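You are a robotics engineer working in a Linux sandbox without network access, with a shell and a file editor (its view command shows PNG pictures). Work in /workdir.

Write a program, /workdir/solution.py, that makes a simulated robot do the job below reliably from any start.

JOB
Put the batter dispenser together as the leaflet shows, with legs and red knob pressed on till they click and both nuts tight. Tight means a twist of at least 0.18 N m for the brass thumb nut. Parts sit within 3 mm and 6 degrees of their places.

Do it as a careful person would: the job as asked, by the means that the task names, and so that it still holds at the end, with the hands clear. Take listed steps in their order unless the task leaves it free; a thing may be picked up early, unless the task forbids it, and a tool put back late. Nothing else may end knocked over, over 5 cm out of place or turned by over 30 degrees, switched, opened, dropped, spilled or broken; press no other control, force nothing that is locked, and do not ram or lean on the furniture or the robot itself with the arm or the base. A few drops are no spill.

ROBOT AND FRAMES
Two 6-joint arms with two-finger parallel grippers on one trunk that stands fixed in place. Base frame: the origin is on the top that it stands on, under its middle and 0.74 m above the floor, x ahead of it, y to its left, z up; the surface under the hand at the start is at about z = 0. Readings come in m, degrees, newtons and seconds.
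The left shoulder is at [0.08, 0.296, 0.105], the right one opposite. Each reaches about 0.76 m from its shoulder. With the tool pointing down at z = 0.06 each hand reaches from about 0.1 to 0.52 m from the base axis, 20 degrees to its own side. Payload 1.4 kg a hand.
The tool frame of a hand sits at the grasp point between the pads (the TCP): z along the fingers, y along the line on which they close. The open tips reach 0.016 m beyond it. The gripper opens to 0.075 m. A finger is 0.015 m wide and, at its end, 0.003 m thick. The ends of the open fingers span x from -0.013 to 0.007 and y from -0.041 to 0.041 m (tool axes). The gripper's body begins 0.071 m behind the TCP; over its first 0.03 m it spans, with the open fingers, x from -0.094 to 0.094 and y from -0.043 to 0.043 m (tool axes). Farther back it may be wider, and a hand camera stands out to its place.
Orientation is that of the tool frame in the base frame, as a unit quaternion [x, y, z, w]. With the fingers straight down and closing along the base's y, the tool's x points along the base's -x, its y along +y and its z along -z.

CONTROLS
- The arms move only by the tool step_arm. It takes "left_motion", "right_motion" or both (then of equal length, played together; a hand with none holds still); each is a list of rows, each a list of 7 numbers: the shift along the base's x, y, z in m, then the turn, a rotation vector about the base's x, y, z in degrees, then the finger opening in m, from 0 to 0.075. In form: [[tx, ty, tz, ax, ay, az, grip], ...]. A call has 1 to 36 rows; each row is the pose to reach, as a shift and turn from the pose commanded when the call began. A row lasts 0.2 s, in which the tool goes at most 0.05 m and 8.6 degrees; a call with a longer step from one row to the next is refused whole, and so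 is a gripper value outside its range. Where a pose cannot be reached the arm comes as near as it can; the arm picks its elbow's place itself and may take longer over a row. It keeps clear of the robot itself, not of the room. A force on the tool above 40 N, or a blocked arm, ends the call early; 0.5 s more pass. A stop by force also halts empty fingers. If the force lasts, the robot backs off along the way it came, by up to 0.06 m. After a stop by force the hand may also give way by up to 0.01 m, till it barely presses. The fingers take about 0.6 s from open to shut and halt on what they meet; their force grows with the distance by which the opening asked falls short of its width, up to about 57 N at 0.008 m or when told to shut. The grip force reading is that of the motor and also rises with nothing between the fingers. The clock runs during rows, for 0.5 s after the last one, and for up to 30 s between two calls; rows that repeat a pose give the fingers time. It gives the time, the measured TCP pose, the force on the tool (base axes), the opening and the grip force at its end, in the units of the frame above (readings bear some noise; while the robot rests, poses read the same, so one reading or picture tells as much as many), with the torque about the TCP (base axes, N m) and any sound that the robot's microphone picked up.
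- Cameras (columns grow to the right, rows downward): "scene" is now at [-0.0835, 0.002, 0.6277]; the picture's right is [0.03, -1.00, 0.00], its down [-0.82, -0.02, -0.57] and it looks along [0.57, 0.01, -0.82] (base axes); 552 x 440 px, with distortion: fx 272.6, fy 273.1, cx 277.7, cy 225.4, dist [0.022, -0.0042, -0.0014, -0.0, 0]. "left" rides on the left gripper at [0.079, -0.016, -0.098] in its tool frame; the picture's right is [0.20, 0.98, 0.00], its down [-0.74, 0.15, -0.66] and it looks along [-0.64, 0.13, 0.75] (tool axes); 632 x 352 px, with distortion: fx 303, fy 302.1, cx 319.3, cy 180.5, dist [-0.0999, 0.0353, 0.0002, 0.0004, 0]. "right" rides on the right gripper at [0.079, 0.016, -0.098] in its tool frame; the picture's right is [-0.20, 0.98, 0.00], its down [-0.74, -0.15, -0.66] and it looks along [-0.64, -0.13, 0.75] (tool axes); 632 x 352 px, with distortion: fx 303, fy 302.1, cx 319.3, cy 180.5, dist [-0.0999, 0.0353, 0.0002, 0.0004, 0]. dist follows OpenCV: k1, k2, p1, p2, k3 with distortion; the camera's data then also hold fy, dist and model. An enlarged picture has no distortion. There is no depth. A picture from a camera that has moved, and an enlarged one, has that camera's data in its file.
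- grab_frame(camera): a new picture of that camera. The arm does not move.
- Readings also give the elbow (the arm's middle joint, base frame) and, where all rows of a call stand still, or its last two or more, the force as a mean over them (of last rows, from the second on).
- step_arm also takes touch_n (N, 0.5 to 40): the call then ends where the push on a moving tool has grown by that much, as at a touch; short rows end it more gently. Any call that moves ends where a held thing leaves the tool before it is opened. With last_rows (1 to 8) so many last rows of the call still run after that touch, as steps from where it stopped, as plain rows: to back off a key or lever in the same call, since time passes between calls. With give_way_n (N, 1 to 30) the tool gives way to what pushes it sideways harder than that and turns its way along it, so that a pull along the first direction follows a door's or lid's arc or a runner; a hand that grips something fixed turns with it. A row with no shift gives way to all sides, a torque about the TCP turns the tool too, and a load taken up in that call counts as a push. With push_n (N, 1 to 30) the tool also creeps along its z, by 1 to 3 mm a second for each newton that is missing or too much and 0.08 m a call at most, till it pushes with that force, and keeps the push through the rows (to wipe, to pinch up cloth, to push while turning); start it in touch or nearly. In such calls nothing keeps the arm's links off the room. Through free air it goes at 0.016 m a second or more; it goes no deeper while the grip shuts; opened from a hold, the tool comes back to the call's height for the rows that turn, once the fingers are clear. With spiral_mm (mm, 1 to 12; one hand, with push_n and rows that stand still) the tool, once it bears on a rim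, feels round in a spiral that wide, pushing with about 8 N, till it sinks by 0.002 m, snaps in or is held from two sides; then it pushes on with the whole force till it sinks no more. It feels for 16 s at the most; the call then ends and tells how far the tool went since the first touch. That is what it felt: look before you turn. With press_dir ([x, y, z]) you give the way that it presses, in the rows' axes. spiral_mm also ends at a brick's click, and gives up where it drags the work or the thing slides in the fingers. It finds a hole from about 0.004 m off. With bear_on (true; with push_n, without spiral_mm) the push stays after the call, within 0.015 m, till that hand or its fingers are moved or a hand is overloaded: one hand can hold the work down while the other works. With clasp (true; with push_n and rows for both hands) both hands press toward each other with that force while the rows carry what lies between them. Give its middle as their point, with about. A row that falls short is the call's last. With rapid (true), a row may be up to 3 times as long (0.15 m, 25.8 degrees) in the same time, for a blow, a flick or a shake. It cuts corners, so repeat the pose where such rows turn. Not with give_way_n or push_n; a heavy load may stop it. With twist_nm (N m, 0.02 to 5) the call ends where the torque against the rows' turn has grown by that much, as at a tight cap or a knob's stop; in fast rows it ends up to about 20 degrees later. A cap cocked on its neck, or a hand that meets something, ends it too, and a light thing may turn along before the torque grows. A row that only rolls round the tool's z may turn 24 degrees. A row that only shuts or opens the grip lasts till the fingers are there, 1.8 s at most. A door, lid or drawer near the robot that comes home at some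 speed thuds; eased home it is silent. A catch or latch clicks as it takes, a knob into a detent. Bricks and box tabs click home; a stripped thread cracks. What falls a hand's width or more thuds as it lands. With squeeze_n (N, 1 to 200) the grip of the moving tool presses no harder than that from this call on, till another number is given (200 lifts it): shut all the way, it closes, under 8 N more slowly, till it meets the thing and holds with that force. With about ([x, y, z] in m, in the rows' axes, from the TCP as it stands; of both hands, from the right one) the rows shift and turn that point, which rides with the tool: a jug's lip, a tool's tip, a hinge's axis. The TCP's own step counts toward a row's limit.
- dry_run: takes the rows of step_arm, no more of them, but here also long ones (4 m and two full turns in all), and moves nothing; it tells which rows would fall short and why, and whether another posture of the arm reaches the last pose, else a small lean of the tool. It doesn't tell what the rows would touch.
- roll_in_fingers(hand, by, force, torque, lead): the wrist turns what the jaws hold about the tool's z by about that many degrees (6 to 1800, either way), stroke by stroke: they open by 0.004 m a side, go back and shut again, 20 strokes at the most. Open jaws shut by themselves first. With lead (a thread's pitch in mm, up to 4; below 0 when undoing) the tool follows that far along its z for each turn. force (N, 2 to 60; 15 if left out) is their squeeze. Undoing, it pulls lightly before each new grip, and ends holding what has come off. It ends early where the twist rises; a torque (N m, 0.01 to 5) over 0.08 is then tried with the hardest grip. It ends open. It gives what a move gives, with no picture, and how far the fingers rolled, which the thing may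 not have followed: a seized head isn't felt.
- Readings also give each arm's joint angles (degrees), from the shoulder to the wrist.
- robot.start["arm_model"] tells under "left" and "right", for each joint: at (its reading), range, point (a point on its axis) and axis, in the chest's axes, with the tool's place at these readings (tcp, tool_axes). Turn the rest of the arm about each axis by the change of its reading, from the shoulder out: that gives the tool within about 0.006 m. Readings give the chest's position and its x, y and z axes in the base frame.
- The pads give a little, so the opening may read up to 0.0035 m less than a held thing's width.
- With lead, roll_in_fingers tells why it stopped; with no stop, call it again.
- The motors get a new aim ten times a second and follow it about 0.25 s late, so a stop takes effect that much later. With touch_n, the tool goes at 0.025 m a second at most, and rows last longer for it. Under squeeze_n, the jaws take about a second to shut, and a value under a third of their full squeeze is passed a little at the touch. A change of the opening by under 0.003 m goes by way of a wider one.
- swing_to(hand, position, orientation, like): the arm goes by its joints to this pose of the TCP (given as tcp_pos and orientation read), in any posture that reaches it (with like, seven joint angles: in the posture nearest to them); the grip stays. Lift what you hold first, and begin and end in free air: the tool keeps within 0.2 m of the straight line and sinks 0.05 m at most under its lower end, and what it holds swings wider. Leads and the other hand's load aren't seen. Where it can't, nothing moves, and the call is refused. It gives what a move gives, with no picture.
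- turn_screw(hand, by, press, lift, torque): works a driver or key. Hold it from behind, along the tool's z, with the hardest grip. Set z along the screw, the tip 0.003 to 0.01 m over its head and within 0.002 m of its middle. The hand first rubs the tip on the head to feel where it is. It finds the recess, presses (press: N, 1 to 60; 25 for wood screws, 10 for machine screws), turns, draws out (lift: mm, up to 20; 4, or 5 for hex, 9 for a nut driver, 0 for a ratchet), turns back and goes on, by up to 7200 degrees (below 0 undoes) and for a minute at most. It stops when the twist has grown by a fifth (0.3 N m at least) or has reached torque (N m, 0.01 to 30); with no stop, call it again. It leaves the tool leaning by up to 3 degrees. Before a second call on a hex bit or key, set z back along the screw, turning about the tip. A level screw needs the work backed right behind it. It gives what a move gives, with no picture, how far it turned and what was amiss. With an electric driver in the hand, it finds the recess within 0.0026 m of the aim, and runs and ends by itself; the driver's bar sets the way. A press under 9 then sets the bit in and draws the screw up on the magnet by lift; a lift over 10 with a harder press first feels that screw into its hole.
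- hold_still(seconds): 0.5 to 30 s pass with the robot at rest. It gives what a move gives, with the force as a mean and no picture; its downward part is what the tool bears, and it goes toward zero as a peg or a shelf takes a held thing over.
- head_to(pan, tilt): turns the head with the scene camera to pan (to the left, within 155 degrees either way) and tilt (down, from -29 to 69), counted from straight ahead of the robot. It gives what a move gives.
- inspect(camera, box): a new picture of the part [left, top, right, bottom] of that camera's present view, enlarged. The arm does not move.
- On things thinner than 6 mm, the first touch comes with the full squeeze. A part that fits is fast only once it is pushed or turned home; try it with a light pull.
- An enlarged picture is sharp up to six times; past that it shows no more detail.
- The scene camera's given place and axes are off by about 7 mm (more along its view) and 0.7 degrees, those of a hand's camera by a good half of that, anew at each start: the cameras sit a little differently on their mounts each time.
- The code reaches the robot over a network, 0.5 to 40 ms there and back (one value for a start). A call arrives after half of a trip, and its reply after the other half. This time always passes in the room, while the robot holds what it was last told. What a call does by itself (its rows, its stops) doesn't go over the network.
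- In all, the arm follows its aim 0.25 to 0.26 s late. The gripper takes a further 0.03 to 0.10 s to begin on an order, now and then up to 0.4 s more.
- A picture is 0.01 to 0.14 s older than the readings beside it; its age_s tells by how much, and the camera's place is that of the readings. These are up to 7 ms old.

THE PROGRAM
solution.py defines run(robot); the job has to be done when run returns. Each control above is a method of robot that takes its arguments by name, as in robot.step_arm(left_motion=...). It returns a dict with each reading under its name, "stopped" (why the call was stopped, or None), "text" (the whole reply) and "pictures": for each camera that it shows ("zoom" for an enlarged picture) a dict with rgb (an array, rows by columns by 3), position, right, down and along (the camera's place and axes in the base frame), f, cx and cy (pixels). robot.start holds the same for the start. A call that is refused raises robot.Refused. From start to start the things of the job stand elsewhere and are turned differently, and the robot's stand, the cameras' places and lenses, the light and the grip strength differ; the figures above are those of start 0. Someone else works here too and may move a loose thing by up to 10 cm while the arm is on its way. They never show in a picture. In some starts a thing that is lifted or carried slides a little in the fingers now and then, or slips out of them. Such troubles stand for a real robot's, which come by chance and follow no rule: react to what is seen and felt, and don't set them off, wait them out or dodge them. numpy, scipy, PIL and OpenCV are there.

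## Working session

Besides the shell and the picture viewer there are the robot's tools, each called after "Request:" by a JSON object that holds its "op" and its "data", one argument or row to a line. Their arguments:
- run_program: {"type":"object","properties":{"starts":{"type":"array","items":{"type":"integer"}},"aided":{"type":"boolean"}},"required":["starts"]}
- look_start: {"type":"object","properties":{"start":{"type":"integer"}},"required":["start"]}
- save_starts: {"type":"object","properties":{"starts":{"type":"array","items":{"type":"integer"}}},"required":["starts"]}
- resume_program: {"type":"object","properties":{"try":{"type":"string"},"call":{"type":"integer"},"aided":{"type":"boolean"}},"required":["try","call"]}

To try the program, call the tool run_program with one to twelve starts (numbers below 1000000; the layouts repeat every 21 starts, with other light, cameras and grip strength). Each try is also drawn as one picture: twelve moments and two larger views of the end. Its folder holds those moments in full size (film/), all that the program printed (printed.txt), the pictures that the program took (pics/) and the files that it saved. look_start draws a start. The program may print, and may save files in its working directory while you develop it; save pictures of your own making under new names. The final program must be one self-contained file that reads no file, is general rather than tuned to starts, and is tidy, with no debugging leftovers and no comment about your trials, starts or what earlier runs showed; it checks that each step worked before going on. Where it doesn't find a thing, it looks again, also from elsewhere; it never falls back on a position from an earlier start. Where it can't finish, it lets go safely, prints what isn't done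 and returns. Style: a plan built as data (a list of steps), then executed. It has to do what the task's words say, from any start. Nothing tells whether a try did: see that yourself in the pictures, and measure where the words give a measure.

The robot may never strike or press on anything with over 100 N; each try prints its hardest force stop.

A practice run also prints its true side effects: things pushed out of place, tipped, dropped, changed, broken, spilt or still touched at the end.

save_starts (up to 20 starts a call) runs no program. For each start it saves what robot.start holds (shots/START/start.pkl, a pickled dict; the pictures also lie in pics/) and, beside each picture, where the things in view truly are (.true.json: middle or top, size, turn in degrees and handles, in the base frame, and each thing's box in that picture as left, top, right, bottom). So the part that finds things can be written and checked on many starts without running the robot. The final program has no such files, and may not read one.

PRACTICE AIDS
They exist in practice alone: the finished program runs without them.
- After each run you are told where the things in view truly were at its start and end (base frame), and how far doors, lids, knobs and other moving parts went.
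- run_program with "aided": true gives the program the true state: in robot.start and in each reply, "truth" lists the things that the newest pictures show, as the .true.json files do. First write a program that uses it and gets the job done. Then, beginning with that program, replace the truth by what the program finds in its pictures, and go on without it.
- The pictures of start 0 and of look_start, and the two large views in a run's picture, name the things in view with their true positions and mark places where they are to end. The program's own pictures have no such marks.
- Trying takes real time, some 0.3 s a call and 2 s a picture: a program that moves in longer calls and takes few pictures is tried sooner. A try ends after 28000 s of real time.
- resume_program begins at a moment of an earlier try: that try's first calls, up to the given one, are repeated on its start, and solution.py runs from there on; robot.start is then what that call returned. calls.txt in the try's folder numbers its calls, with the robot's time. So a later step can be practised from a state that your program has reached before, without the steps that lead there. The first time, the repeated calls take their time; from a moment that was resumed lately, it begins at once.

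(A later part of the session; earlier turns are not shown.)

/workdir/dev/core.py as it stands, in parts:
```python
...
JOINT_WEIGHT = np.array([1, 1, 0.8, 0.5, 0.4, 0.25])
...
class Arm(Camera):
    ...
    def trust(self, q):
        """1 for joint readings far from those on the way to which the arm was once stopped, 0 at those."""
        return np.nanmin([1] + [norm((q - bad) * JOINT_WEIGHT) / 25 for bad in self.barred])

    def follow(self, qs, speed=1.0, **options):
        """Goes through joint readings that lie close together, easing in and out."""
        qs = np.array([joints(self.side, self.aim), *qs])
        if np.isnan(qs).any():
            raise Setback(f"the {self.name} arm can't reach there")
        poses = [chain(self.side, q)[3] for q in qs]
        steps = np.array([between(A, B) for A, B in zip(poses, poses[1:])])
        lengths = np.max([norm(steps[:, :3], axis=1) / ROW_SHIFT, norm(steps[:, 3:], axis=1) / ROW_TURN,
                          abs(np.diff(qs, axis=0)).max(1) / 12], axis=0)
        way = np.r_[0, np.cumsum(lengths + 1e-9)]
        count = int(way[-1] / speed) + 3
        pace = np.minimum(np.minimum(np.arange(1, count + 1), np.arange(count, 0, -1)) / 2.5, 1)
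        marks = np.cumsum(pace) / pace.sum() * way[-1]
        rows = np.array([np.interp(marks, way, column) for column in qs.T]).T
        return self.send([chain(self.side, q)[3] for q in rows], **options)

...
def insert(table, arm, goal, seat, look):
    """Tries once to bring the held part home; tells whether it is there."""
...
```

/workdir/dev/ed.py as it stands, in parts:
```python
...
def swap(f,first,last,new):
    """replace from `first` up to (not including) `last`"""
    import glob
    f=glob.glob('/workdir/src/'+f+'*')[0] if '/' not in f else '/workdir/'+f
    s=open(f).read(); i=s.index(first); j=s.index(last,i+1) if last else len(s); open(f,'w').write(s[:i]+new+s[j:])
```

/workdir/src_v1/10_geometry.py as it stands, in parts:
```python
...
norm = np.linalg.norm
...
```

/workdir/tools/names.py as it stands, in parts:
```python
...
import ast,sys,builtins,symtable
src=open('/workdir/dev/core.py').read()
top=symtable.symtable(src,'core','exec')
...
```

```bash
cd /workdir && for d in runs/044_start* runs/045_start*; do echo "$(basename $d): $(cut -c1-110 $d/printed.txt | tr '\n' '|')"; done; cat src/50_table.py | sed -n 40,190p
```

```text
044_start105: The dispenser is assembled.|
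044_start106: The dispenser is assembled.|
044_start107: The dispenser is assembled.|
044_start108: lay the ring on the legs: the ring is not where it was|set nut 2 on its stud: the nut is not where it was|set nut 2 on its stud: right hand out of reach, approached as far as the arm can|set nut 2 on its stud: right hand out of reach, approached as far as the arm can|The dispenser is assembled.|
044_start109: find the base and calibrate the arms: the base is not where it was|The dispenser is assembled.|
044_start110: The dispenser is assembled.|
044_start111: lay the ring on the legs: the ring is not where it was|The dispenser is assembled.|
044_start112: set nut 1 on its stud: stopped in row 13 (left hand): the held thing left the tool; the commanded pose is now |set nut 2 on its stud: stopped in row 9 (left hand): the held thing left the tool; the commanded pose is now t|set nut 2 on its stud: the nut is not where it was|The dispenser is assembled.|
044_start113: The dispenser is assembled.|
044_start114: The dispenser is assembled.|
044_start115: The dispenser is assembled.|
044_start116: set the cup into its seat: stopped in row 11 (left hand): the held thing left the tool; the commanded pose is |The dispenser is assembled.|
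045_start117: lay the ring on the legs: the ring is not where it was|hang the funnel in the ring: stopped in row 9 (right hand): the held thing left the tool; the commanded pose i|hang the funnel in the ring: can't find the funnel|hang the funnel in the ring: can't find the funnel|hang the funnel in the ring: can't find the funnel|hang the funnel in the ring: can't find the funnel|hang the funnel in the ring: can't find the funnel|hang the funnel in the ring: can't find the funnel|hang the funnel in the ring: can't find the funnel|hang the funnel in the ring: can't find the funnel|hang the funnel in the ring: can't find the funnel|Not done: hang the funnel in the ring; stand the plunger in the funnel; lay the bar over plunger and studs; se|
045_start119: The dispenser is assembled.|
045_start120: The dispenser is assembled.|
045_start121: set nut 1 on its stud: the nut is not where it was|The dispenser is assembled.|
045_start122: set the cup into its seat: no clear way for the right arm|hang the funnel in the ring: stopped in row 11 (right hand): the held thing left the tool; the commanded pose |hang the funnel in the ring: can't find the funnel|hang the funnel in the ring: can't find the funnel|hang the funnel in the ring: can't find the funnel|hang the funnel in the ring: can't find the funnel|hang the funnel in the ring: can't find the funnel|hang the funnel in the ring: can't find the funnel|hang the funnel in the ring: can't find the funnel|hang the funnel in the ring: can't find the funnel|hang the funnel in the ring: can't find the funnel|Not done: hang the funnel in the ring; stand the plunger in the funnel; lay the bar over plunger and studs; se|
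045_start123: lay the bar over plunger and studs: left hand out of reach, approached as far as the arm can|press on the knob: the knob is not where it was|The dispenser is assembled.|
045_start124: The dispenser is assembled.|
045_start125: The dispenser is assembled.|
045_start126: The dispenser is assembled.|
045_start127: The dispenser is assembled.|
045_start128: The dispenser is assembled.|
045_start129: clear the room round the base: stopped in row 21 (left hand): the held thing left the tool; the commanded pose|set nut 2 on its stud: right hand out of reach, approached as far as the arm can|The dispenser is assembled.|
    return balls[..., 2] - balls[..., 3]


class Table:
    """What is known to be on the table, and moves that keep clear of it."""

    def __init__(self, rig):
        self.rig, self.things = rig, []
        self.random = np.random.default_rng(0)

    def all(self, kind, fitted=None):
        return [t for t in self.things if t.part == kind and fitted in (None, t.fitted)]

    def solids(self, without=()):
        for arm in self.rig.arms:
            if arm.held:
                arm.held.T = arm.tool() @ arm.grip
        return [s for t in self.things if t not in without for s in t.solids()]

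    def blockers(self, camera, without=()):
        without = [*without, *(t for t in self.things if not t.sure)]
        return self.solids(without) + FEET + [s for arm in self.rig.arms for s in arm.blockers(camera)]

    def group(self, thing):
        """A thing that stands on the table, followed by those that it carries."""
        held = [arm.held for arm in self.rig.arms]

        def carrier(t):
            under = self.all("base" if t.fitted else RIDES_ON.get(t.kind))
            rides = under and t not in held and (t.fitted or lean(t.T) < 8 and t.T[2, 3] < 0.02
                                                 and abs(apply(inv(under[0].T), t.T[:3, 3])[1]) < 0.01)
            return under[0] if rides else t

        foot = carrier(thing)
        return [foot] + [t for t in self.things if carrier(t) is foot and t is not foot]

    def miss(self, thing):
        for t in self.group(thing):
            t.sure = False
        return Setback(f"the {thing.kind} is not where it was")

    def lose(self, arm):
        """Notes that a part has slipped out. It may have pushed its stand; a rod may be back in its hole."""
        thing, arm.held = arm.held, None
        thing.T, thing.sure = arm.tool() @ arm.grip, False
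        for stand in self.all(RIDES_ON.get(thing.kind)):
            thing.T = thing.taken_at if stand.kind == "block" else thing.T
            self.miss(stand)

    def clearance(self, arm, qs, opening, without=(), close=(), other=None):
        """Room that an arm and its load have at each of the joint readings, and the room between
        its fingers and the table or the `close` solids, which they are meant to come near."""
        links, hand = map(np.array, zip(*(arm.balls(q, opening) for q in qs)))
        read = np.array([placed(chain(arm.side, q)[3], arm.hand(opening)) for q in qs])
        count = 2 * len(FINGER_BALLS) if close else 0
        if arm.held and arm.held not in without:
            load = np.array([apply(arm.frames(q)[3] @ arm.grip, skin(arm.held.kind)) for q in qs])
            hand = np.concatenate([hand, np.dstack([load, np.full(load.shape[:2], 2 * MM)])], axis=1)
        partner = self.rig.other(arm)
        things = self.solids([*without, arm.held, partner.held if other is not None else None]) + [MAST, WALL]
        things += [Balls(b) for b in partner.balls(partner.q() if other is None else other, partner.opening)]
        upper = links[:, None, :len(LINK_BALLS[0])]
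        own = norm(hand[:, :, None, :3] - upper[..., :3], axis=3) - hand[:, :, None, 3] - upper[..., 3]
        body = np.concatenate([links[:, 2:], hand[:, count:]], axis=1)
        shy = np.interp(gaps(read, FEET + [MAST]).min(1), *SHYNESS)
        room = np.min([gaps(hand[:, :count + 1], things).min(1), gaps(body, things + list(close)).min(1),
                       above_table(body).min(1), 2 * gaps(hand, FEET).min(1), shy, 2 * own.min((1, 2))], axis=0)
        tips = hand[:, :count + 1]
        return room, np.minimum(gaps(tips, close), above_table(tips)).min(1)

    def escape(self, arm, q):
        """Joint readings along the best short way from q into the open, on which nothing comes closer."""
        T, shares = arm.frames(q)[3], np.linspace(0, 1, 17)
        ways = [[arm.solve(P @ pose(-0.16 * k * UP * back)) for k in shares for P in [raised(T, 0.16 * k * up)]]
                for up, back in ((1, 0), (0.7, 0.5), (0, 1))]
        ways += [q + np.outer(45 * shares, [0, *way, 0, 0]) for way in ((-1, 0, 0), (-1, 0.5, 0), (0, -1, 0))]
        best = (-1, [q])
        for qs in map(np.array, ways):
            qs = qs[np.minimum.accumulate([*map(slack, qs)]) >= min(3, slack(q) - 1)]
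            room = self.clearance(arm, qs, arm.opening)[0]
            value = np.where(np.minimum.accumulate(room) > min(room[0] - 2 * MM, 0.02), room.clip(None, 0.052), -1)
            value -= 0.0003 * np.arange(len(qs))
            if value.max() > best[0]:
                best = (value.max(), qs[:value.argmax() + 1])
        return best[1]

    def route(self, arm, goal):
        """Joint readings along a clear way to the goal, which keeps its distance between its ends."""
        first, last = self.escape(arm, arm.q()), self.escape(arm, goal)[::-1]
        ends = np.array([first[-1], last[0]])
        tips = np.array([chain(arm.side, q)[3][:3, 3] for q in ends])
        given = self.clearance(arm, ends, arm.opening)[0] - 3 * MM
        least = min(3, slack(ends[0]) - 1, slack(ends[1]) - 1)

        def free(qs, margin):
            away = norm(np.array([chain(arm.side, q)[3][:3, 3] for q in qs])[:, None] - tips, axis=2)
            need = np.minimum(margin, (given + 4 * margin * away).min(1))
            return (self.clearance(arm, qs, arm.opening)[0] >= need) & (np.array([*map(slack, qs)]) >= least)

        def leg(a, b):
            return np.linspace(a, b, int(norm((b - a) * JOINT_WEIGHT) / 2.5) + 3)[1:]

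        lifts = [end + k * np.array([0, *way, 0, 0]) for end in ends for k in (10, 25)
                 for way in ((-1, 0, 0), (0, -1, 0), (-1, 0.5, 0), (-1, 1, -1))]
        for margin, count in ((0.045, 20), (0.03, 40), (0.015, 60)):
            mix = self.random.uniform(-0.3, 1.3, (count, 1)).clip(0, 1)
            scatter = self.random.normal([0, -18, -5, -10, 0, 0], [12, 15, 15, 18, 15, 15], (count, 6))
            nodes = np.vstack([lifts, ends[0] + mix * (ends[1] - ends[0]) + scatter])
            nodes = np.vstack([ends, nodes[free(nodes, margin)]])
            cost, checked = norm((nodes[:, None] - nodes) * JOINT_WEIGHT, axis=2) + 5, set()
            for _ in range(4 * count):
                before, way = dijkstra(cost, indices=0, return_predecessors=True)[1], [1]
                while way[0] > 0:
                    way.insert(0, before[way[0]])
                if way[0] < 0:
                    break
                for i, j in zip(way, way[1:]):
                    if (i, j) not in checked and not free(leg(nodes[i], nodes[j]), margin).all():
                        cost[i, j] = cost[j, i] = np.inf
                        break
                    checked.add((i, j))
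                else:
                    return np.vstack([first, *(leg(nodes[i], nodes[j]) for i, j in zip(way, way[1:])), last])
        raise Setback(f"no clear way for the {arm.name} arm")

    def go(self, arm, goal):
        if slack(goal) < 0:
            raise Setback(f"out of the {arm.name} arm's reach")
        if abs(goal - arm.q()).max() > 2.5:
            arm.aim = arm.read
            arm.follow(self.route(arm, goal), 0.7 if arm.held else 1.0)
            arm.local, arm.aim = pose(), arm.read

    def reach(self, arm, T):
        """Takes the tool to a pose elsewhere, where the arm's present local correction doesn't apply."""
        self.go(arm, arm.solve(arm.local @ T))

    def park(self, arm):
        self.go(arm, parked(arm))


def parked(arm):
    return PARKED * [arm.side, 1, 1, 1, 1, 1.0]
```

```bash
cd /workdir && python3 - <<'E'
import sys; sys.path.insert(0,'/workdir/dev')
from ed import *
swap('40','        """1 for joint readings far from those on','\n    def follow','''        """1 for joint readings far from all those on the way to which the arm has been stopped, 0 at those."""
        return np.nanprod([np.minimum(norm((q - bad) * JOINT_WEIGHT) / 25, 1) for bad in self.barred])
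''')
E
python3 build.py final && python3 tools/names.py | head -20; sed -n 1,60p src/10_geometry.py; cat src/75_calibrate.py src/78_measure.py; python3 -c "
import numpy as np; print(np.nanprod([]), np.nanprod([np.nan]), np.nanprod([.5,.5,np.nan]))"
```

```text
unused local step in outline
unused local coarse in best_turn
unused local shift in frames
unused local marks in follow
unused local T in escape
unused local shares in escape
unused local up in escape
unused local back in escape
unused local turns in sweep
unused local blockers in sweep
unused local start in find_fingers
unused local radius in enter
unused local under in goals
unused local base in built
unused local yaws in spots
unused globals ['THREAD', '_', 'run']
unused methods []
long lines [] lines 2327
"""Puts the batter dispenser together as its leaflet shows.

Parts are found with the scene camera and measured by fitting the edges of their shapes to the
pictures. Each arm learns its own pose error from views of the dispenser's base. Every move is
checked against a model of the table, and every step is checked by sight before the next begins.
Lengths are in metres and angles in degrees; only the shapes are written in millimetres.
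"""
import copy
from collections import Counter, namedtuple
from contextlib import contextmanager, suppress
from functools import lru_cache
from itertools import product

import cv2
import numpy as np
from scipy.linalg import block_diag
from scipy.sparse.csgraph import dijkstra
from scipy.spatial import ConvexHull
from scipy.spatial.transform import Rotation

MM = 1e-3
UP = np.array([0.0, 0.0, 1.0])
norm = np.linalg.norm


class Setback(Exception):
    """A step did not work out; it may be tried again."""


TROUBLE = (Setback, ValueError, IndexError)  # a fit that breaks down is a setback as well


# ---------------------------------------------------------------- geometry

def rx(a):
    c, s = np.cos(np.radians(a)), np.sin(np.radians(a))
    return np.array([[1, 0, 0], [0, c, -s], [0, s, c]])


def ry(a):
    c, s = np.cos(np.radians(a)), np.sin(np.radians(a))
    return np.array([[c, 0, s], [0, 1, 0], [-s, 0, c]])


def rz(a):
    c, s = np.cos(np.radians(a)), np.sin(np.radians(a))
    return np.array([[c, -s, 0], [s, c, 0], [0, 0, 1]])


def pose(p=(0, 0, 0), R=np.eye(3)):
    T = np.eye(4)
    T[:3, :3], T[:3, 3] = R, p
    return T


def inv(T):
    return pose(-T[:3, :3].T @ T[:3, 3], T[:3, :3].T)


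def apply(T, points):
# ---------------------------------------------------------------- getting ready

def rise(arm, top=0.235):
    """Lifts the hand straight up from where it stands, leaning it outward as far as the wrist needs."""
    T, qs, tilt = arm.tool(), [], 0
    out = rz(heading(T[:3, 3] - shoulder(arm.side)))
    for z in np.arange(T[2, 3], top, 0.008):
        for tilt in np.arange(tilt, 60, 0.5):
            q = arm.solve(pose([T[0, 3], T[1, 3], z], out @ ry(-tilt) @ out.T @ T[:3, :3]))
            if slack(q) > min(4, slack(arm.q()) - 0.1):
                qs.append(q)
                break
    if qs:
        arm.follow(qs, 0.5)


def viewpoints(arm, point, swings, rolls=(0,), distances=(0.23, 0.28, 0.34, 0.42)):
    """Joint readings from which the hand camera looks past the fingertips at a point."""
    out, ray = heading(point - shoulder(arm.side)), unit([-0.45, 0.1 * arm.side, 0.89])
    for roll, swing, tilt, distance in product(rolls, swings, (8, 20, 32, 44), distances):
        R = tool_pose(point, out + swing, tilt)[:3, :3] @ Rotation.from_rotvec(roll * ray, degrees=True).as_matrix()
        q = arm.solve(pose(point - R @ (arm.mount[:3, 3] + distance * ray), R))
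        if slack(q) > 8:
            yield q


def has_view(table, arm, q, point, others=(None,)):
    """Whether an arm is in the clear at q and sees a point, wherever the other arm is."""
    other = table.rig.other(arm)
    blockers, eye = table.solids([other.held]) + FEET + other.blockers(arm), (arm.frames(q)[3] @ arm.mount)[:3, 3]
    return arm.trust(q) > 0.5 and not hidden(point + 0.02 * unit(eye - point), eye, blockers) \
        and all(table.clearance(arm, [q], OPEN, other=other)[0][0] > 0.05 for other in others)


def unlike(found, count):
    """Some of the joint readings, as unlike each other as can be."""
    chosen = found[:1]
    while len(chosen) < min(count, len(found)):
        chosen.append(max(found, key=lambda q: norm(q - np.array(chosen), axis=1).min()))
    return chosen[:1] + sorted(chosen[1:], key=lambda q: q[4])


def find_fingers(arm):
    """Finds how the camera sits on the hand from where it sees the fingers."""
    given, cover, shots = inv(arm.given_mount), carried(doubt((2.5, 2.5, 6), 0.25), arm.given_mount), []
    for opening in (0.03, OPEN):
        arm.jaws(opening)
        view = arm.look(apply(arm.tool(), [0, 0, -0.006]), 0.06)
        view.T = pose()
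        shots.append((view, fingers(arm.value("gripper_width"))))
    first = [view.locate(solids, view.depths(given, 0.006), cover, 0.012, tries=6) for view, solids in shots]
    start = max(first, key=lambda s: s.score).T
    sights = [view.refine(solids, start, given, cover) for view, solids in shots]
    found = min(s.score for s in sights) > 0.42
    if found:
        arm.mount = inv(fuse(given, cover, sights))
    return found


def calibrate(table, arm):
    """Learns an arm's error from views of the base."""
    base = table.all("base")[0]
    middle, mounted = apply(base.T, [0, 0.01, 0.01]), False
    arm.records, arm.error, over = [], np.zeros(9), middle + 0.02 * UP
    found = [q for q in viewpoints(arm, over, (0, 20, -20, 40, -40), distances=(0.23, 0.28, 0.34))
             if has_view(table, arm, q, over)]
    for q in unlike(found, 7):
        table.go(arm, q)
        mounted = mounted or find_fingers(arm)
        view = arm.look(middle, 0.3 if len(arm.records) < 2 else 0.22)
        wide = 1 / (1 + len(arm.records))
        cover = carried(doubt(3 + 20 * wide, 0.5 + 4 * wide), inv(base.T) @ view.T)
        rolls = (0, -4, 4) if wide > 0.4 else (0,)
        guesses = [view.T @ pose(R=rz(roll)) @ inv(view.T) @ base.T for roll in rolls]
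        sight = view.locate(SHAPES["base"], guesses, cover, 0.01 + 0.06 * wide, table.blockers(arm, [base]), 5)
        if sight.score > 0.45:
            arm.learn(sight, base.T)
    table.park(arm)
    view = table.rig.head.look(middle, 0.25)
    sight = view.locate(SHAPES["base"], [base.T], ON_TABLE, 0.012, table.blockers(table.rig.head, [base]))
    if sight.score < SEEN or norm(between(base.T, view.floor(sight.T)) / [7 * MM, 7 * MM, 1, 1, 1, 3]) > 1:
        arm.records = []
        raise table.miss(base)
    if not mounted or len(arm.records) < 3:
        arm.records = []
        raise Setback(f"the {arm.name} hand's camera doesn't find its fingers and the base")


# ---------------------------------------------------------------- measuring at close range

FAINT, PLAIN = 0.3, 0.45
SLIPS = [(12, 0), (0, 10), (0, -10), (0, 20), (0, -20)]  # millimetres downward, degrees about the jaws' line
Look = namedtuple("Look", "camera view blur")


def post_watcher(table, arm, point, poses):
    """Sends the other arm to where its camera sees a point from the side while this one works there."""
    watcher, others = table.rig.other(arm), [arm.solve(T) for T in poses]
    across = np.cross(unit(point - arm.pose()[:3, 3]), UP)

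    def worth(q):
        ray = point - (watcher.frames(q)[3] @ watcher.mount)[:3, 3]
        return abs(unit(ray) @ unit(across)) - norm(ray) - abs(unit(ray)[2] + 0.5)

    found = sorted(viewpoints(watcher, point, range(-90, 91, 15), (0, 35, -35, 70, -70)), key=worth, reverse=True)
    for q in found[:200]:
        if has_view(table, watcher, q, point, others):
            table.go(watcher, q)
            return [watcher]
    return []


def anchored(table, cameras, anchors, point, width):
    """Views whose poses are corrected by where they show the anchors, with the doubt left in each."""
    solids, looks = [s for t in anchors for s in t.solids()], []
    play = 0.7 if anchors[0].fitted else 10
    for camera in cameras:
        view, fixed = camera.look(point, width), camera is table.rig.head
        cover = doubt(2, 0.25, view.T[:3, 3]) if fixed else doubt(3, 0.7, view.T[:3, 3])
        cover = cover + doubt((play, play, 0.7), (0.3, 0.3, 1), anchors[0].T[:3, 3])
        sight = view.locate(solids, [pose()], cover, 0.014 + 2 * play * MM, table.blockers(camera, anchors))
        if sight.score > SEEN:
            view.T = inv(sight.T) @ view.T
            if not fixed:
                camera.local = inv(sight.T) @ camera.local
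            blur = np.linalg.inv(np.linalg.inv(cover) + sight.info) + doubt(0.4 if fixed else 0.25, 0.15, point)
            looks.append(Look(camera, view, blur))
    if not looks:
        raise table.miss(anchors[0])
    return looks


def triangulate(table, thing, looks, cover, holder=None):
    """Finds a thing in several views. The holder's own view tells how it sits in the fingers, the
    others also where the hand is. Returns both corrections, and the best score among the views."""
    T, x, best = thing.T, np.zeros(12), 0
    stray = next((look.blur for look in looks if look.camera is holder), doubt(3, 0.7, T[:3, 3]))
    cover = block_diag(carried(stray, inv(T)) * bool(holder), cover)
    for camera, view, blur in looks:
        H = np.c_[np.eye(6) * (camera is not holder), np.eye(6)]
        guess = T @ twist(H @ x)
        spread = H @ cover @ H.T + (doubt(0.25, 0.2) if camera is holder else carried(blur, inv(T)))
        guesses = turned(guess, (0, -3, 3) if thing.kind in ("ring", "funnel") else (0,))
        sight = view.locate(SHAPES[thing.kind], guesses, 2 * spread + doubt(0.5, 0.3), 0.015,
                            table.blockers(camera, [thing]))
        if merit_of(sight, guess, 2 * spread + doubt(0.5, 0.3)) > FAINT:
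            gain = cover @ H.T @ blurred(sight.info, spread)
            x, cover = x + gain @ untwist(inv(guess) @ sight.T), cover - gain @ H @ cover
            best = max(best, sight.score)
    return twist(x[:6]), twist(x[6:]), best


def measure(table, arm, looks):
    """Finds where the held part is against the anchors. If it isn't plain to see, it may have slipped."""
    def find(mm, degrees):
        grip = pose(-mm * MM * arm.tool()[2, :3], ry(degrees)) @ arm.grip
        part.T = T = arm.tool() @ grip
        play = carried(doubt((2.5, 0.8, 2.5), (0.7, 3.5, 0.7)), inv(grip)) + doubt(0, (0, 0, 1.5))
        stray, slid, score = triangulate(table, part, looks, play, arm)
        return score, T @ stray @ inv(T) @ arm.local, grip @ slid

    part = arm.held
    found = find(0, 0)
    if found[0] < PLAIN:
        other = max((find(*slip) for slip in SLIPS), key=lambda f: f[0])
        found = other if other[0] > max(found[0] + 0.08, FOUND) else found
    score, arm.local, arm.grip = found
    part.T = arm.tool() @ arm.grip
    return score > 0


def find_standing(table, thing, looks):
    """Where a thing that stands free is against the anchors, or None if it is not seen."""
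    _, off, score = triangulate(table, thing, looks, doubt(1.5, 1.5))
    return thing.T @ off if score else None


1.0 1.0 0.25
```

```bash
cd /workdir && cp solution.py final_v2.py && rm -rf src_v2 && cp -r src src_v2
```

```text
(no output)
```

Request:
{"op": "run_program", "data": {
  "starts": [130,131,132,133,134,135,136,137,138,140,141,142]
}}

```text
start 130: the program ran to its end; ended at 1540 s after 882 calls; force stops 0; side effects: none; picture: runs/049_start130/film.png
truly, at the start (base frame, m): dispenser base middle [0.261, 0.156, 0.012], turned 83.0 degrees; drip cup middle [0.395, 0.565, 0.018], turned -6.0 degrees; carrier ring middle [0.259, 0.409, 0.014], turned 125.0 degrees; batter funnel middle [0.511, -0.198, 0.07], turned -95.0 degrees; valve plunger middle [0.449, 0.19, 0.078], turned -93.0 degrees; guide bar middle [0.486, 0.084, 0.005], turned -1.0 degrees; dispenser leg middle [0.457, 0.334, 0.075], turned -93.0 degrees; dispenser leg middle [0.454, 0.286, 0.075], turned -93.0 degrees; dispenser leg middle [0.452, 0.238, 0.075], turned -93.0 degrees; brass thumb nut middle [0.342, -0.361, 0.007], turned 160.0 degrees; brass thumb nut middle [0.363, -0.208, 0.007], turned -167.0 degrees; red plunger knob middle [0.287, -0.206, 0.013], turned -169.0 degrees; funnel rest middle [0.515, -0.154, 0.038], turned -85.0 degrees; drying block middle [0.453, 0.262, 0.011], turned -93.0 degrees; dispenser leaflet middle [0.626, 0.458, 0.133], turned -89.0 degrees
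truly, at the end (base frame, m): dispenser base middle [0.261, 0.156, 0.012], turned 83.0 degrees; drip cup middle [0.271, 0.155, 0.028], turned -85.0 degrees; carrier ring middle [0.262, 0.156, 0.144], turned 83.0 degrees; batter funnel middle [0.276, 0.197, 0.137], turned 83.0 degrees; valve plunger middle [0.27, 0.153, 0.146], turned -59.0 degrees; guide bar middle [0.27, 0.153, 0.187], turned -7.0 degrees; dispenser leg middle [0.292, 0.088, 0.077], turned -138.0 degrees; dispenser leg middle [0.308, 0.213, 0.077], turned -107.0 degrees; dispenser leg middle [0.201, 0.163, 0.077], turned -59.0 degrees; brass thumb nut middle [0.331, 0.146, 0.199], turned 160.0 degrees; brass thumb nut middle [0.21, 0.161, 0.199], turned 172.0 degrees; red plunger knob middle [0.27, 0.153, 0.223], turned -136.0 degrees
The dispenser is assembled.

start 131: the program ran to its end; ended at 1436 s after 842 calls; force stops 0; side effects: none; picture: runs/049_start131/film.png
truly, at the start (base frame, m): dispenser base middle [0.176, 0.089, 0.012], turned 176.0 degrees; drip cup middle [0.301, 0.467, 0.018], turned -141.0 degrees; carrier ring middle [0.228, 0.306, 0.014], turned -48.0 degrees; batter funnel middle [0.545, -0.136, 0.07], turned -98.0 degrees; valve plunger middle [0.442, 0.287, 0.078], turned -96.0 degrees; guide bar middle [0.407, 0.125, 0.005], turned 68.0 degrees; dispenser leg middle [0.457, 0.43, 0.075], turned -96.0 degrees; dispenser leg middle [0.452, 0.382, 0.075], turned -96.0 degrees; dispenser leg middle [0.447, 0.335, 0.075], turned -96.0 degrees; brass thumb nut middle [0.43, -0.233, 0.007], turned -79.0 degrees; brass thumb nut middle [0.266, -0.085, 0.007], turned -109.0 degrees; red plunger knob middle [0.127, -0.147, 0.013], turned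 -137.0 degrees; funnel rest middle [0.552, -0.092, 0.038], turned -88.0 degrees; drying block middle [0.45, 0.359, 0.011], turned -96.0 degrees; dispenser leaflet middle [0.625, 0.415, 0.133], turned -90.0 degrees
truly, at the end (base frame, m): dispenser base middle [0.176, 0.089, 0.012], turned 176.0 degrees; drip cup middle [0.178, 0.098, 0.028], turned 135.0 degrees; carrier ring middle [0.175, 0.09, 0.144], turned 175.0 degrees; batter funnel middle [0.133, 0.102, 0.137], turned 176.0 degrees; valve plunger middle [0.177, 0.098, 0.146], turned -129.0 degrees; guide bar middle [0.177, 0.098, 0.187], turned 85.0 degrees; dispenser leg middle [0.172, 0.03, 0.077], turned 175.0 degrees; dispenser leg middle [0.116, 0.134, 0.077], turned -75.0 degrees; brass thumb nut middle [0.172, 0.038, 0.199], turned -39.0 degrees; brass thumb nut middle [0.182, 0.159, 0.199], turned -157.0 degrees; red plunger knob middle [0.177, 0.098, 0.223], turned -62.0 degrees
The dispenser is assembled.

start 132: the program ran to its end; ended at 1513 s after 876 calls; force stops 0; side effects: none; picture: runs/049_start132/film.png
truly, at the start (base frame, m): dispenser base middle [0.4, 0.085, 0.012], turned -97.0 degrees; drip cup middle [0.334, 0.517, 0.018], turned -77.0 degrees; carrier ring middle [0.219, 0.34, 0.014], turned -84.0 degrees; batter funnel middle [0.476, -0.147, 0.07], turned -96.0 degrees; valve plunger middle [0.383, 0.233, 0.078], turned -112.0 degrees; guide bar middle [0.089, -0.152, 0.005], turned -51.0 degrees; dispenser leg middle [0.438, 0.366, 0.075], turned -112.0 degrees; dispenser leg middle [0.419, 0.322, 0.075], turned -112.0 degrees; dispenser leg middle [0.401, 0.277, 0.075], turned -112.0 degrees; brass thumb nut middle [0.178, 0.062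, 0.007], turned -26.0 degrees; brass thumb nut middle [0.161, -0.04, 0.007], turned -160.0 degrees; red plunger knob middle [0.286, -0.254, 0.013], turned -52.0 degrees; drying block middle [0.41, 0.3, 0.011], turned -112.0 degrees; funnel rest middle [0.481, -0.102, 0.038], turned -86.0 degrees; dispenser leaflet middle [0.6, 0.457, 0.133], turned -87.0 degrees
truly, at the end (base frame, m): dispenser base middle [0.4, 0.085, 0.012], turned -97.0 degrees; drip cup middle [0.389, 0.086, 0.028], turned -155.0 degrees; carrier ring middle [0.399, 0.083, 0.144], turned -97.0 degrees; batter funnel middle [0.385, 0.04, 0.137], turned -97.0 degrees; valve plunger middle [0.391, 0.084, 0.146], turned -98.0 degrees; guide bar middle [0.391, 0.085, 0.187], turned -7.0 degrees; dispenser leg middle [0.46, 0.078, 0.077], turned -77.0 degrees; dispenser leg middle [0.353, 0.026, 0.077], turned -136.0 degrees; dispenser leg middle [0.368, 0.152, 0.077], turned -54.0 degrees; brass thumb nut middle [0.451, 0.077, 0.199], turned -55.0 degrees; brass thumb nut middle [0.33, 0.092, 0.199], turned -138.0 degrees; red plunger knob middle [0.391, 0.084, 0.223], turned -20.0 degrees
The dispenser is assembled.

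start 133: the program ran to its end; ended at 1765 s after 1062 calls; force stops 0; side effects: none; picture: runs/049_start133/film.png
truly, at the start (base frame, m): dispenser base middle [0.523, 0.082, 0.012], turned -90.0 degrees; carrier ring middle [0.207, 0.369, 0.014], turned 93.0 degrees; batter funnel middle [0.398, -0.23, 0.07], turned -91.0 degrees; valve plunger middle [0.373, 0.21, 0.078], turned -92.0 degrees; guide bar middle [0.227, 0.21, 0.005], turned -169.0 degrees; dispenser leg middle [0.379, 0.354, 0.075], turned -92.0 degrees; dispenser leg middle [0.377, 0.306, 0.075], turned -92.0 degrees; dispenser leg middle [0.375, 0.258, 0.075], turned -92.0 degrees; brass thumb nut middle [0.309, -0.059, 0.007], turned -95.0 degrees; brass thumb nut middle [0.138, 0.105, 0.007], turned -144.0 degrees; red plunger knob middle [0.32, 0.122, 0.013], turned 137.0 degrees; drying block middle [0.376, 0.282, 0.011], turned -92.0 degrees; funnel rest middle [0.399, -0.185, 0.038], turned -81.0 degrees; dispenser leaflet middle [0.548, 0.45, 0.133], turned -85.0 degrees
truly, at the end (base frame, m): dispenser base middle [0.523, 0.082, 0.012], turned -90.0 degrees; drip cup middle [0.513, 0.082, 0.028], turned -83.0 degrees; carrier ring middle [0.523, 0.081, 0.144], turned -90.0 degrees; batter funnel middle [0.514, 0.036, 0.137], turned -90.0 degrees; valve plunger middle [0.514, 0.08, 0.146], turned -148.0 degrees; guide bar middle [0.513, 0.08, 0.187], turned -180.0 degrees; dispenser leg middle [0.583, 0.082, 0.077], turned -76.0 degrees; dispenser leg middle [0.483, 0.019, 0.077], turned -91.0 degrees; dispenser leg middle [0.483, 0.146, 0.077], turned -49.0 degrees; brass thumb nut middle [0.453, 0.08, 0.199], turned -65.0 degrees; brass thumb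 nut middle [0.575, 0.081, 0.199], turned -68.0 degrees; red plunger knob middle [0.514, 0.08, 0.223], turned 98.0 degrees
The dispenser is assembled.

start 134: the program ran to its end; ended at 1447 s after 823 calls; force stops 0; side effects: none; picture: runs/049_start134/film.png
truly, at the start (base frame, m): dispenser base middle [0.331, 0.138, 0.012], turned -100.0 degrees; drip cup middle [0.377, 0.538, 0.018], turned 27.0 degrees; carrier ring middle [0.161, 0.465, 0.014], turned 64.0 degrees; batter funnel middle [0.43, -0.143, 0.07], turned -89.0 degrees; valve plunger middle [0.401, 0.295, 0.078], turned -88.0 degrees; guide bar middle [0.121, -0.086, 0.005], turned 60.0 degrees; dispenser leg middle [0.395, 0.439, 0.075], turned -88.0 degrees; dispenser leg middle [0.397, 0.391, 0.075], turned -88.0 degrees; dispenser leg middle [0.399, 0.343, 0.075], turned -88.0 degrees; brass thumb nut middle [0.322, -0.196, 0.007], turned 115.0 degrees; brass thumb nut middle [0.252, -0.077, 0.007], turned 50.0 degrees; red plunger knob middle [0.107, 0.143, 0.013], turned -6.0 degrees; funnel rest middle [0.429, -0.099, 0.038], turned -79.0 degrees; drying block middle [0.398, 0.367, 0.011], turned -88.0 degrees; dispenser leaflet middle [0.552, 0.44, 0.133], turned -92.0 degrees
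truly, at the end (base frame, m): dispenser base middle [0.331, 0.138, 0.012], turned -100.0 degrees; drip cup middle [0.322, 0.139, 0.028], turned -53.0 degrees; carrier ring middle [0.33, 0.137, 0.144], turned -100.0 degrees; batter funnel middle [0.314, 0.097, 0.137], turned -98.0 degrees; valve plunger middle [0.321, 0.14, 0.146], turned -87.0 degrees; guide bar middle [0.32, 0.14, 0.187], turned 172.0 degrees; dispenser leg middle [0.281, 0.082, 0.077], turned -60.0 degrees; dispenser leg middle [0.303, 0.207, 0.077], turned -31.0 degrees; brass thumb nut middle [0.26, 0.149, 0.199], turned 110.0 degrees; brass thumb nut middle [0.381, 0.132, 0.199], turned 8.0 degrees; red plunger knob middle [0.321, 0.14, 0.223], turned -55.0 degrees
The dispenser is assembled.

start 135: the program ran to its end; ended at 1554 s after 901 calls; force stops 0; side effects: none; picture: runs/049_start135/film.png
truly, at the start (base frame, m): dispenser base middle [0.196, -0.023, 0.012], turned 95.0 degrees; drip cup middle [0.233, 0.399, 0.018], turned 50.0 degrees; carrier ring middle [0.223, 0.232, 0.014], turned 68.0 degrees; batter funnel middle [0.549, -0.277, 0.07], turned -127.0 degrees; valve plunger middle [0.473, 0.153, 0.078], turned -82.0 degrees; guide bar middle [0.33, -0.254, 0.005], turned -74.0 degrees; dispenser leg middle [0.453, 0.296, 0.075], turned -82.0 degrees; dispenser leg middle [0.459, 0.248, 0.075], turned -82.0 degrees; dispenser leg middle [0.466, 0.2, 0.075], turned -82.0 degrees; brass thumb nut middle [0.346, -0.079, 0.007], turned -3.0 degrees; red plunger knob middle [0.326, 0.028, 0.013], turned 38.0 degrees; drying block middle [0.463, 0.224, 0.011], turned -82.0 degrees; funnel rest middle [0.576, -0.242, 0.038], turned -117.0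 degrees; dispenser leaflet middle [0.623, 0.29, 0.133], turned -88.0 degrees
truly, at the end (base frame, m): dispenser base middle [0.196, -0.023, 0.012], turned 95.0 degrees; drip cup middle [0.207, -0.023, 0.028], turned -65.0 degrees; carrier ring middle [0.197, -0.022, 0.144], turned 95.0 degrees; batter funnel middle [0.201, 0.023, 0.137], turned 95.0 degrees; valve plunger middle [0.206, -0.021, 0.146], turned -99.0 degrees; guide bar middle [0.206, -0.022, 0.187], turned 5.0 degrees; dispenser leg middle [0.242, -0.083, 0.077], turned -104.0 degrees; dispenser leg middle [0.136, -0.029, 0.077], turned -164.0 degrees; dispenser leg middle [0.23, 0.044, 0.077], turned -164.0 degrees; brass thumb nut middle [0.145, -0.026, 0.199], turned 0.0 degrees; brass thumb nut middle [0.266, -0.015, 0.198], turned 10.0 degrees; red plunger knob middle [0.206, -0.021, 0.223], turned 82.0 degrees
tighten nut 1: the nut has not come down on the bar
The dispenser is assembled.

start 136: the program ran to its end; ended at 1565 s after 915 calls; force stops 0; side effects: none; picture: runs/049_start136/film.png
truly, at the start (base frame, m): dispenser base middle [0.409, 0.003, 0.012], turned -98.0 degrees; drip cup middle [0.306, 0.415, 0.018], turned -106.0 degrees; carrier ring middle [0.187, 0.146, 0.014], turned 159.0 degrees; batter funnel middle [0.428, -0.29, 0.07], turned -117.0 degrees; valve plunger middle [0.426, 0.191, 0.078], turned -89.0 degrees; guide bar middle [0.169, -0.161, 0.005], turned 13.0 degrees; dispenser leg middle [0.423, 0.335, 0.075], turned -89.0 degrees; dispenser leg middle [0.424, 0.287, 0.075], turned -89.0 degrees; dispenser leg middle [0.425, 0.239, 0.075], turned -89.0 degrees; brass thumb nut middle [0.242, -0.361, 0.007], turned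 -72.0 degrees; brass thumb nut middle [0.354, -0.131, 0.007], turned -127.0 degrees; red plunger knob middle [0.269, -0.013, 0.013], turned -102.0 degrees; funnel rest middle [0.449, -0.252, 0.038], turned -105.0 degrees; drying block middle [0.425, 0.263, 0.011], turned -89.0 degrees; dispenser leaflet middle [0.577, 0.349, 0.133], turned -88.0 degrees
truly, at the end (base frame, m): dispenser base middle [0.409, 0.003, 0.012], turned -98.0 degrees; drip cup middle [0.399, 0.004, 0.028], turned -165.0 degrees; carrier ring middle [0.408, 0.002, 0.144], turned -99.0 degrees; batter funnel middle [0.392, -0.039, 0.137], turned -99.0 degrees; valve plunger middle [0.399, 0.005, 0.146], turned -89.0 degrees; guide bar middle [0.399, 0.004, 0.187], turned 171.0 degrees; dispenser leg middle [0.468, -0.005, 0.077], turned -69.0 degrees; dispenser leg middle [0.36, -0.054, 0.077], turned -57.0 degrees; dispenser leg middle [0.379, 0.072, 0.077], turned -48.0 degrees; brass thumb nut middle [0.459, -0.005, 0.199], turned 18.0 degrees; brass thumb nut middle [0.338, 0.014, 0.199], turned 180.0 degrees; red plunger knob middle [0.399, 0.005, 0.223], turned -80.0 degrees
The dispenser is assembled.

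start 137: the program ran to its end; ended at 1405 s after 821 calls; force stops 0; side effects: none; picture: runs/049_start137/film.png
truly, at the start (base frame, m): dispenser base middle [0.369, 0.0, 0.012], turned 4.0 degrees; drip cup middle [0.29, 0.368, 0.018], turned 42.0 degrees; carrier ring middle [0.223, 0.183, 0.014], turned 8.0 degrees; batter funnel middle [0.555, -0.276, 0.07], turned -97.0 degrees; valve plunger middle [0.448, 0.19, 0.078], turned -96.0 degrees; guide bar middle [0.431, -0.225, 0.005], turned -98.0 degrees; dispenser leg middle [0.465, 0.333, 0.075], turned -96.0 degrees; dispenser leg middle [0.459, 0.285, 0.075], turned -96.0 degrees; dispenser leg middle [0.454, 0.238, 0.075], turned -96.0 degrees; brass thumb nut middle [0.232, -0.234, 0.007], turned 107.0 degrees; red plunger knob middle [0.317, -0.281, 0.013], turned -118.0 degrees; drying block middle [0.457, 0.262, 0.011], turned -96.0 degrees; funnel rest middle [0.56, -0.232, 0.038], turned -87.0 degrees; dispenser leaflet middle [0.622, 0.338, 0.133], turned -91.0 degrees
truly, at the end (base frame, m): dispenser base middle [0.369, 0.0, 0.012], turned 4.0 degrees; drip cup middle [0.369, -0.011, 0.028], turned -24.0 degrees; carrier ring middle [0.37, -0.001, 0.144], turned 3.0 degrees; batter funnel middle [0.415, -0.007, 0.137], turned 3.0 degrees; valve plunger middle [0.371, -0.009, 0.146], turned -76.0 degrees; guide bar middle [0.371, -0.01, 0.187], turned -87.0 degrees; dispenser leg middle [0.434, -0.035, 0.077], turned -97.0 degrees; dispenser leg middle [0.308, -0.044, 0.077], turned -117.0 degrees; dispenser leg middle [0.365, 0.06, 0.077], turned -46.0 degrees; brass thumb nut middle [0.374, -0.071, 0.199], turned 159.0 degrees; brass thumb nut middle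 [0.367, 0.051, 0.199], turned -147.0 degrees; red plunger knob middle [0.371, -0.009, 0.223], turned -134.0 degrees
lay the bar over plunger and studs: the bar is not where it was
The dispenser is assembled.

start 138: the program ran to its end; ended at 1456 s after 838 calls; force stops 0; side effects: none; picture: runs/049_start138/film.png
truly, at the start (base frame, m): dispenser base middle [0.209, 0.048, 0.012], turned -52.0 degrees; drip cup middle [0.259, 0.507, 0.018], turned 36.0 degrees; carrier ring middle [0.226, 0.299, 0.014], turned 25.0 degrees; batter funnel middle [0.3, -0.255, 0.07], turned -94.0 degrees; valve plunger middle [0.389, 0.227, 0.078], turned -83.0 degrees; guide bar middle [0.442, 0.013, 0.005], turned 27.0 degrees; dispenser leg middle [0.372, 0.37, 0.075], turned -83.0 degrees; dispenser leg middle [0.378, 0.322, 0.075], turned -83.0 degrees; dispenser leg middle [0.383, 0.274, 0.075], turned -83.0 degrees; brass thumb nut middle [0.381, -0.079, 0.007], turned -162.0 degrees; brass thumb nut middle [0.464, -0.176, 0.007], turned -104.0 degrees; red plunger knob middle [0.126, -0.145, 0.013], turned 23.0 degrees; drying block middle [0.381, 0.298, 0.011], turned -83.0 degrees; funnel rest middle [0.303, -0.211, 0.038], turned -84.0 degrees; dispenser leaflet middle [0.558, 0.403, 0.133], turned -92.0 degrees
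truly, at the end (base frame, m): dispenser base middle [0.209, 0.048, 0.012], turned -52.0 degrees; drip cup middle [0.201, 0.041, 0.028], turned -66.0 degrees; carrier ring middle [0.209, 0.047, 0.144], turned -53.0 degrees; batter funnel middle [0.229, 0.007, 0.137], turned -53.0 degrees; valve plunger middle [0.202, 0.043, 0.146], turned -107.0 degrees; guide bar middle [0.201, 0.043, 0.187], turned 37.0 degrees; dispenser leg middle [0.216, -0.026, 0.077], turned -174.0 degrees; dispenser leg middle [0.256, 0.085, 0.077], turned -142.0 degrees; dispenser leg middle [0.139, 0.074, 0.077], turned -154.0 degrees; brass thumb nut middle [0.153, 0.005, 0.199], turned -168.0 degrees; brass thumb nut middle [0.25, 0.079, 0.199], turned -129.0 degrees; red plunger knob middle [0.202, 0.043, 0.223], turned 59.0 degrees; dispenser leaflet middle [0.558, 0.403, 0.133], turned -92.0 degrees; drying block middle [0.38, 0.298, 0.011], turned -83.0 degrees
The dispenser is assembled.

start 140: the program ran to its end; ended at 1421 s after 849 calls; force stops 0; side effects: none; picture: runs/049_start140/film.png
truly, at the start (base frame, m): dispenser base middle [0.27, 0.109, 0.012], turned -1.0 degrees; carrier ring middle [0.3, 0.321, 0.014], turned -18.0 degrees; batter funnel middle [0.453, -0.216, 0.07], turned -99.0 degrees; valve plunger middle [0.471, 0.261, 0.078], turned -79.0 degrees; guide bar middle [0.287, -0.177, 0.005], turned -44.0 degrees; dispenser leg middle [0.445, 0.403, 0.075], turned -79.0 degrees; dispenser leg middle [0.454, 0.356, 0.075], turned -79.0 degrees; dispenser leg middle [0.462, 0.309, 0.075], turned -79.0 degrees; brass thumb nut middle [0.142, -0.12, 0.007], turned 76.0 degrees; brass thumb nut middle [0.367, -0.027, 0.007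], turned 10.0 degrees; red plunger knob middle [0.474, 0.073, 0.013], turned -11.0 degrees; funnel rest middle [0.459, -0.172, 0.038], turned -89.0 degrees; drying block middle [0.458, 0.332, 0.011], turned -79.0 degrees; dispenser leaflet middle [0.632, 0.382, 0.133], turned -90.0 degrees
truly, at the end (base frame, m): dispenser base middle [0.271, 0.108, 0.012], turned -1.0 degrees; drip cup middle [0.27, 0.097, 0.028], turned 9.0 degrees; carrier ring middle [0.272, 0.108, 0.144], turned -1.0 degrees; batter funnel middle [0.317, 0.098, 0.137], turned -1.0 degrees; valve plunger middle [0.272, 0.099, 0.146], turned -80.0 degrees; guide bar middle [0.272, 0.099, 0.187], turned 89.0 degrees; dispenser leg middle [0.206, 0.07, 0.077], turned -51.0 degrees; dispenser leg middle [0.272, 0.168, 0.077], turned -101.0 degrees; brass thumb nut middle [0.273, 0.16, 0.199], turned 111.0 degrees; brass thumb nut middle [0.271, 0.038, 0.199], turned -23.0 degrees; red plunger knob middle [0.272, 0.099, 0.223], turned -51.0 degrees
The dispenser is assembled.

start 141: the program ran to its end; ended at 1690 s after 996 calls; force stops 0; side effects: none; picture: runs/049_start141/film.png
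truly, at the start (base frame, m): dispenser base middle [0.376, -0.112, 0.012], turned 125.0 degrees; drip cup middle [0.214, 0.354, 0.018], turned 165.0 degrees; carrier ring middle [0.25, 0.156, 0.014], turned 102.0 degrees; batter funnel middle [0.497, -0.409, 0.07], turned -130.0 degrees; valve plunger middle [0.409, 0.141, 0.078], turned -116.0 degrees; guide bar middle [0.276, -0.361, 0.005], turned 172.0 degrees; dispenser leg middle [0.472, 0.271, 0.075], turned -116.0 degrees; dispenser leg middle [0.451, 0.228, 0.075], turned -116.0 degrees; dispenser leg middle [0.43, 0.185, 0.075], turned -116.0 degrees; brass thumb nut middle [0.197, -0.269, 0.007], turned 166.0 degrees; red plunger knob middle [0.551, -0.179, 0.013], turned -107.0 degrees; drying block middle [0.441, 0.206, 0.011], turned -116.0 degrees; funnel rest middle [0.525, -0.375, 0.038], turned -120.0 degrees; dispenser leaflet middle [0.629, 0.2, 0.133], turned -90.0 degrees
truly, at the end (base frame, m): dispenser base middle [0.376, -0.112, 0.012], turned 125.0 degrees; drip cup middle [0.384, -0.108, 0.028], turned 50.0 degrees; carrier ring middle [0.377, -0.111, 0.144], turned 126.0 degrees; batter funnel middle [0.358, -0.071, 0.137], turned 126.0 degrees; valve plunger middle [0.385, -0.107, 0.146], turned -114.0 degrees; guide bar middle [0.384, -0.107, 0.187], turned -144.0 degrees; dispenser leg middle [0.445, -0.141, 0.077], turned -115.0 degrees; dispenser leg middle [0.327, -0.147, 0.077], turned -134.0 degrees; dispenser leg middle [0.372, -0.038, 0.077], turned -145.0 degrees; brass thumb nut middle [0.335, -0.143, 0.199], turned -105.0 degrees; brass thumb nut middle [0.434, -0.071, 0.199], turned -171.0 degrees; red plunger knob middle [0.385, -0.107, 0.223], turned -120.0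 degrees
press in leg 2: the leg doesn't go home
The dispenser is assembled.

start 142: the program ran to its end; ended at 1459 s after 853 calls; force stops 0; side effects: none; picture: runs/049_start142/film.png
truly, at the start (base frame, m): dispenser base middle [0.272, 0.068, 0.012], turned 4.0 degrees; drip cup middle [0.344, 0.543, 0.018], turned -35.0 degrees; carrier ring middle [0.246, 0.305, 0.014], turned -60.0 degrees; batter funnel middle [0.421, -0.244, 0.07], turned -90.0 degrees; valve plunger middle [0.433, 0.221, 0.078], turned -88.0 degrees; guide bar middle [0.361, -0.078, 0.005], turned 167.0 degrees; dispenser leg middle [0.428, 0.365, 0.075], turned -88.0 degrees; dispenser leg middle [0.43, 0.317, 0.075], turned -88.0 degrees; dispenser leg middle [0.431, 0.269, 0.075], turned -88.0 degrees; brass thumb nut middle [0.26, -0.158, 0.007], turned -146.0 degrees; brass thumb nut middle [0.281, -0.413, 0.007], turned 140.0 degrees; red plunger knob middle [0.501, -0.012, 0.013], turned 92.0 degrees; drying block middle [0.431, 0.293, 0.011], turned -88.0 degrees; funnel rest middle [0.421, -0.199, 0.038], turned -80.0 degrees; dispenser leaflet middle [0.579, 0.35, 0.133], turned -90.0 degrees
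truly, at the end (base frame, m): dispenser base middle [0.272, 0.068, 0.012], turned 4.0 degrees; drip cup middle [0.274, 0.058, 0.028], turned -122.0 degrees; carrier ring middle [0.274, 0.068, 0.144], turned 5.0 degrees; batter funnel middle [0.319, 0.062, 0.137], turned 5.0 degrees; valve plunger middle [0.275, 0.059, 0.146], turned -96.0 degrees; guide bar middle [0.274, 0.058, 0.187], turned -85.0 degrees; dispenser leg middle [0.339, 0.033, 0.077], turned -67.0 degrees; dispenser leg middle [0.212, 0.024, 0.077], turned -147.0 degrees; dispenser leg middle [0.268, 0.128, 0.077], turned -115.0 degrees; brass thumb nut middle [0.269, 0.119, 0.199], turned 166.0 degrees; brass thumb nut middle [0.28, -0.002, 0.199], turned 142.0 degrees; red plunger knob middle [0.275, 0.059, 0.223], turned 107.0 degrees
The dispenser is assembled.
```

```bash
cd /workdir && ls runs/049_start135 | head; grep -n -i "crack\|thud\|heard" runs/049_start135/calls.txt | head -20; tail -5 runs/049_start135/calls.txt | cut -c1-300; ls tools; ls runs/049_start135/pics | wc -l
```

```text
calls.txt
film
film.png
pics
printed.txt
solution.py
897 1543.4 s step_arm
898 1544.5 s step_arm
899 1546.4 s step_arm
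900 1550.3 s step_arm
901 1554.4 s step_arm
lg.py
mont.py
names.py
ov.py
pl.py
raw.py
rawm.py
sh.py
slides.py
stat.py
wide.py
660
```

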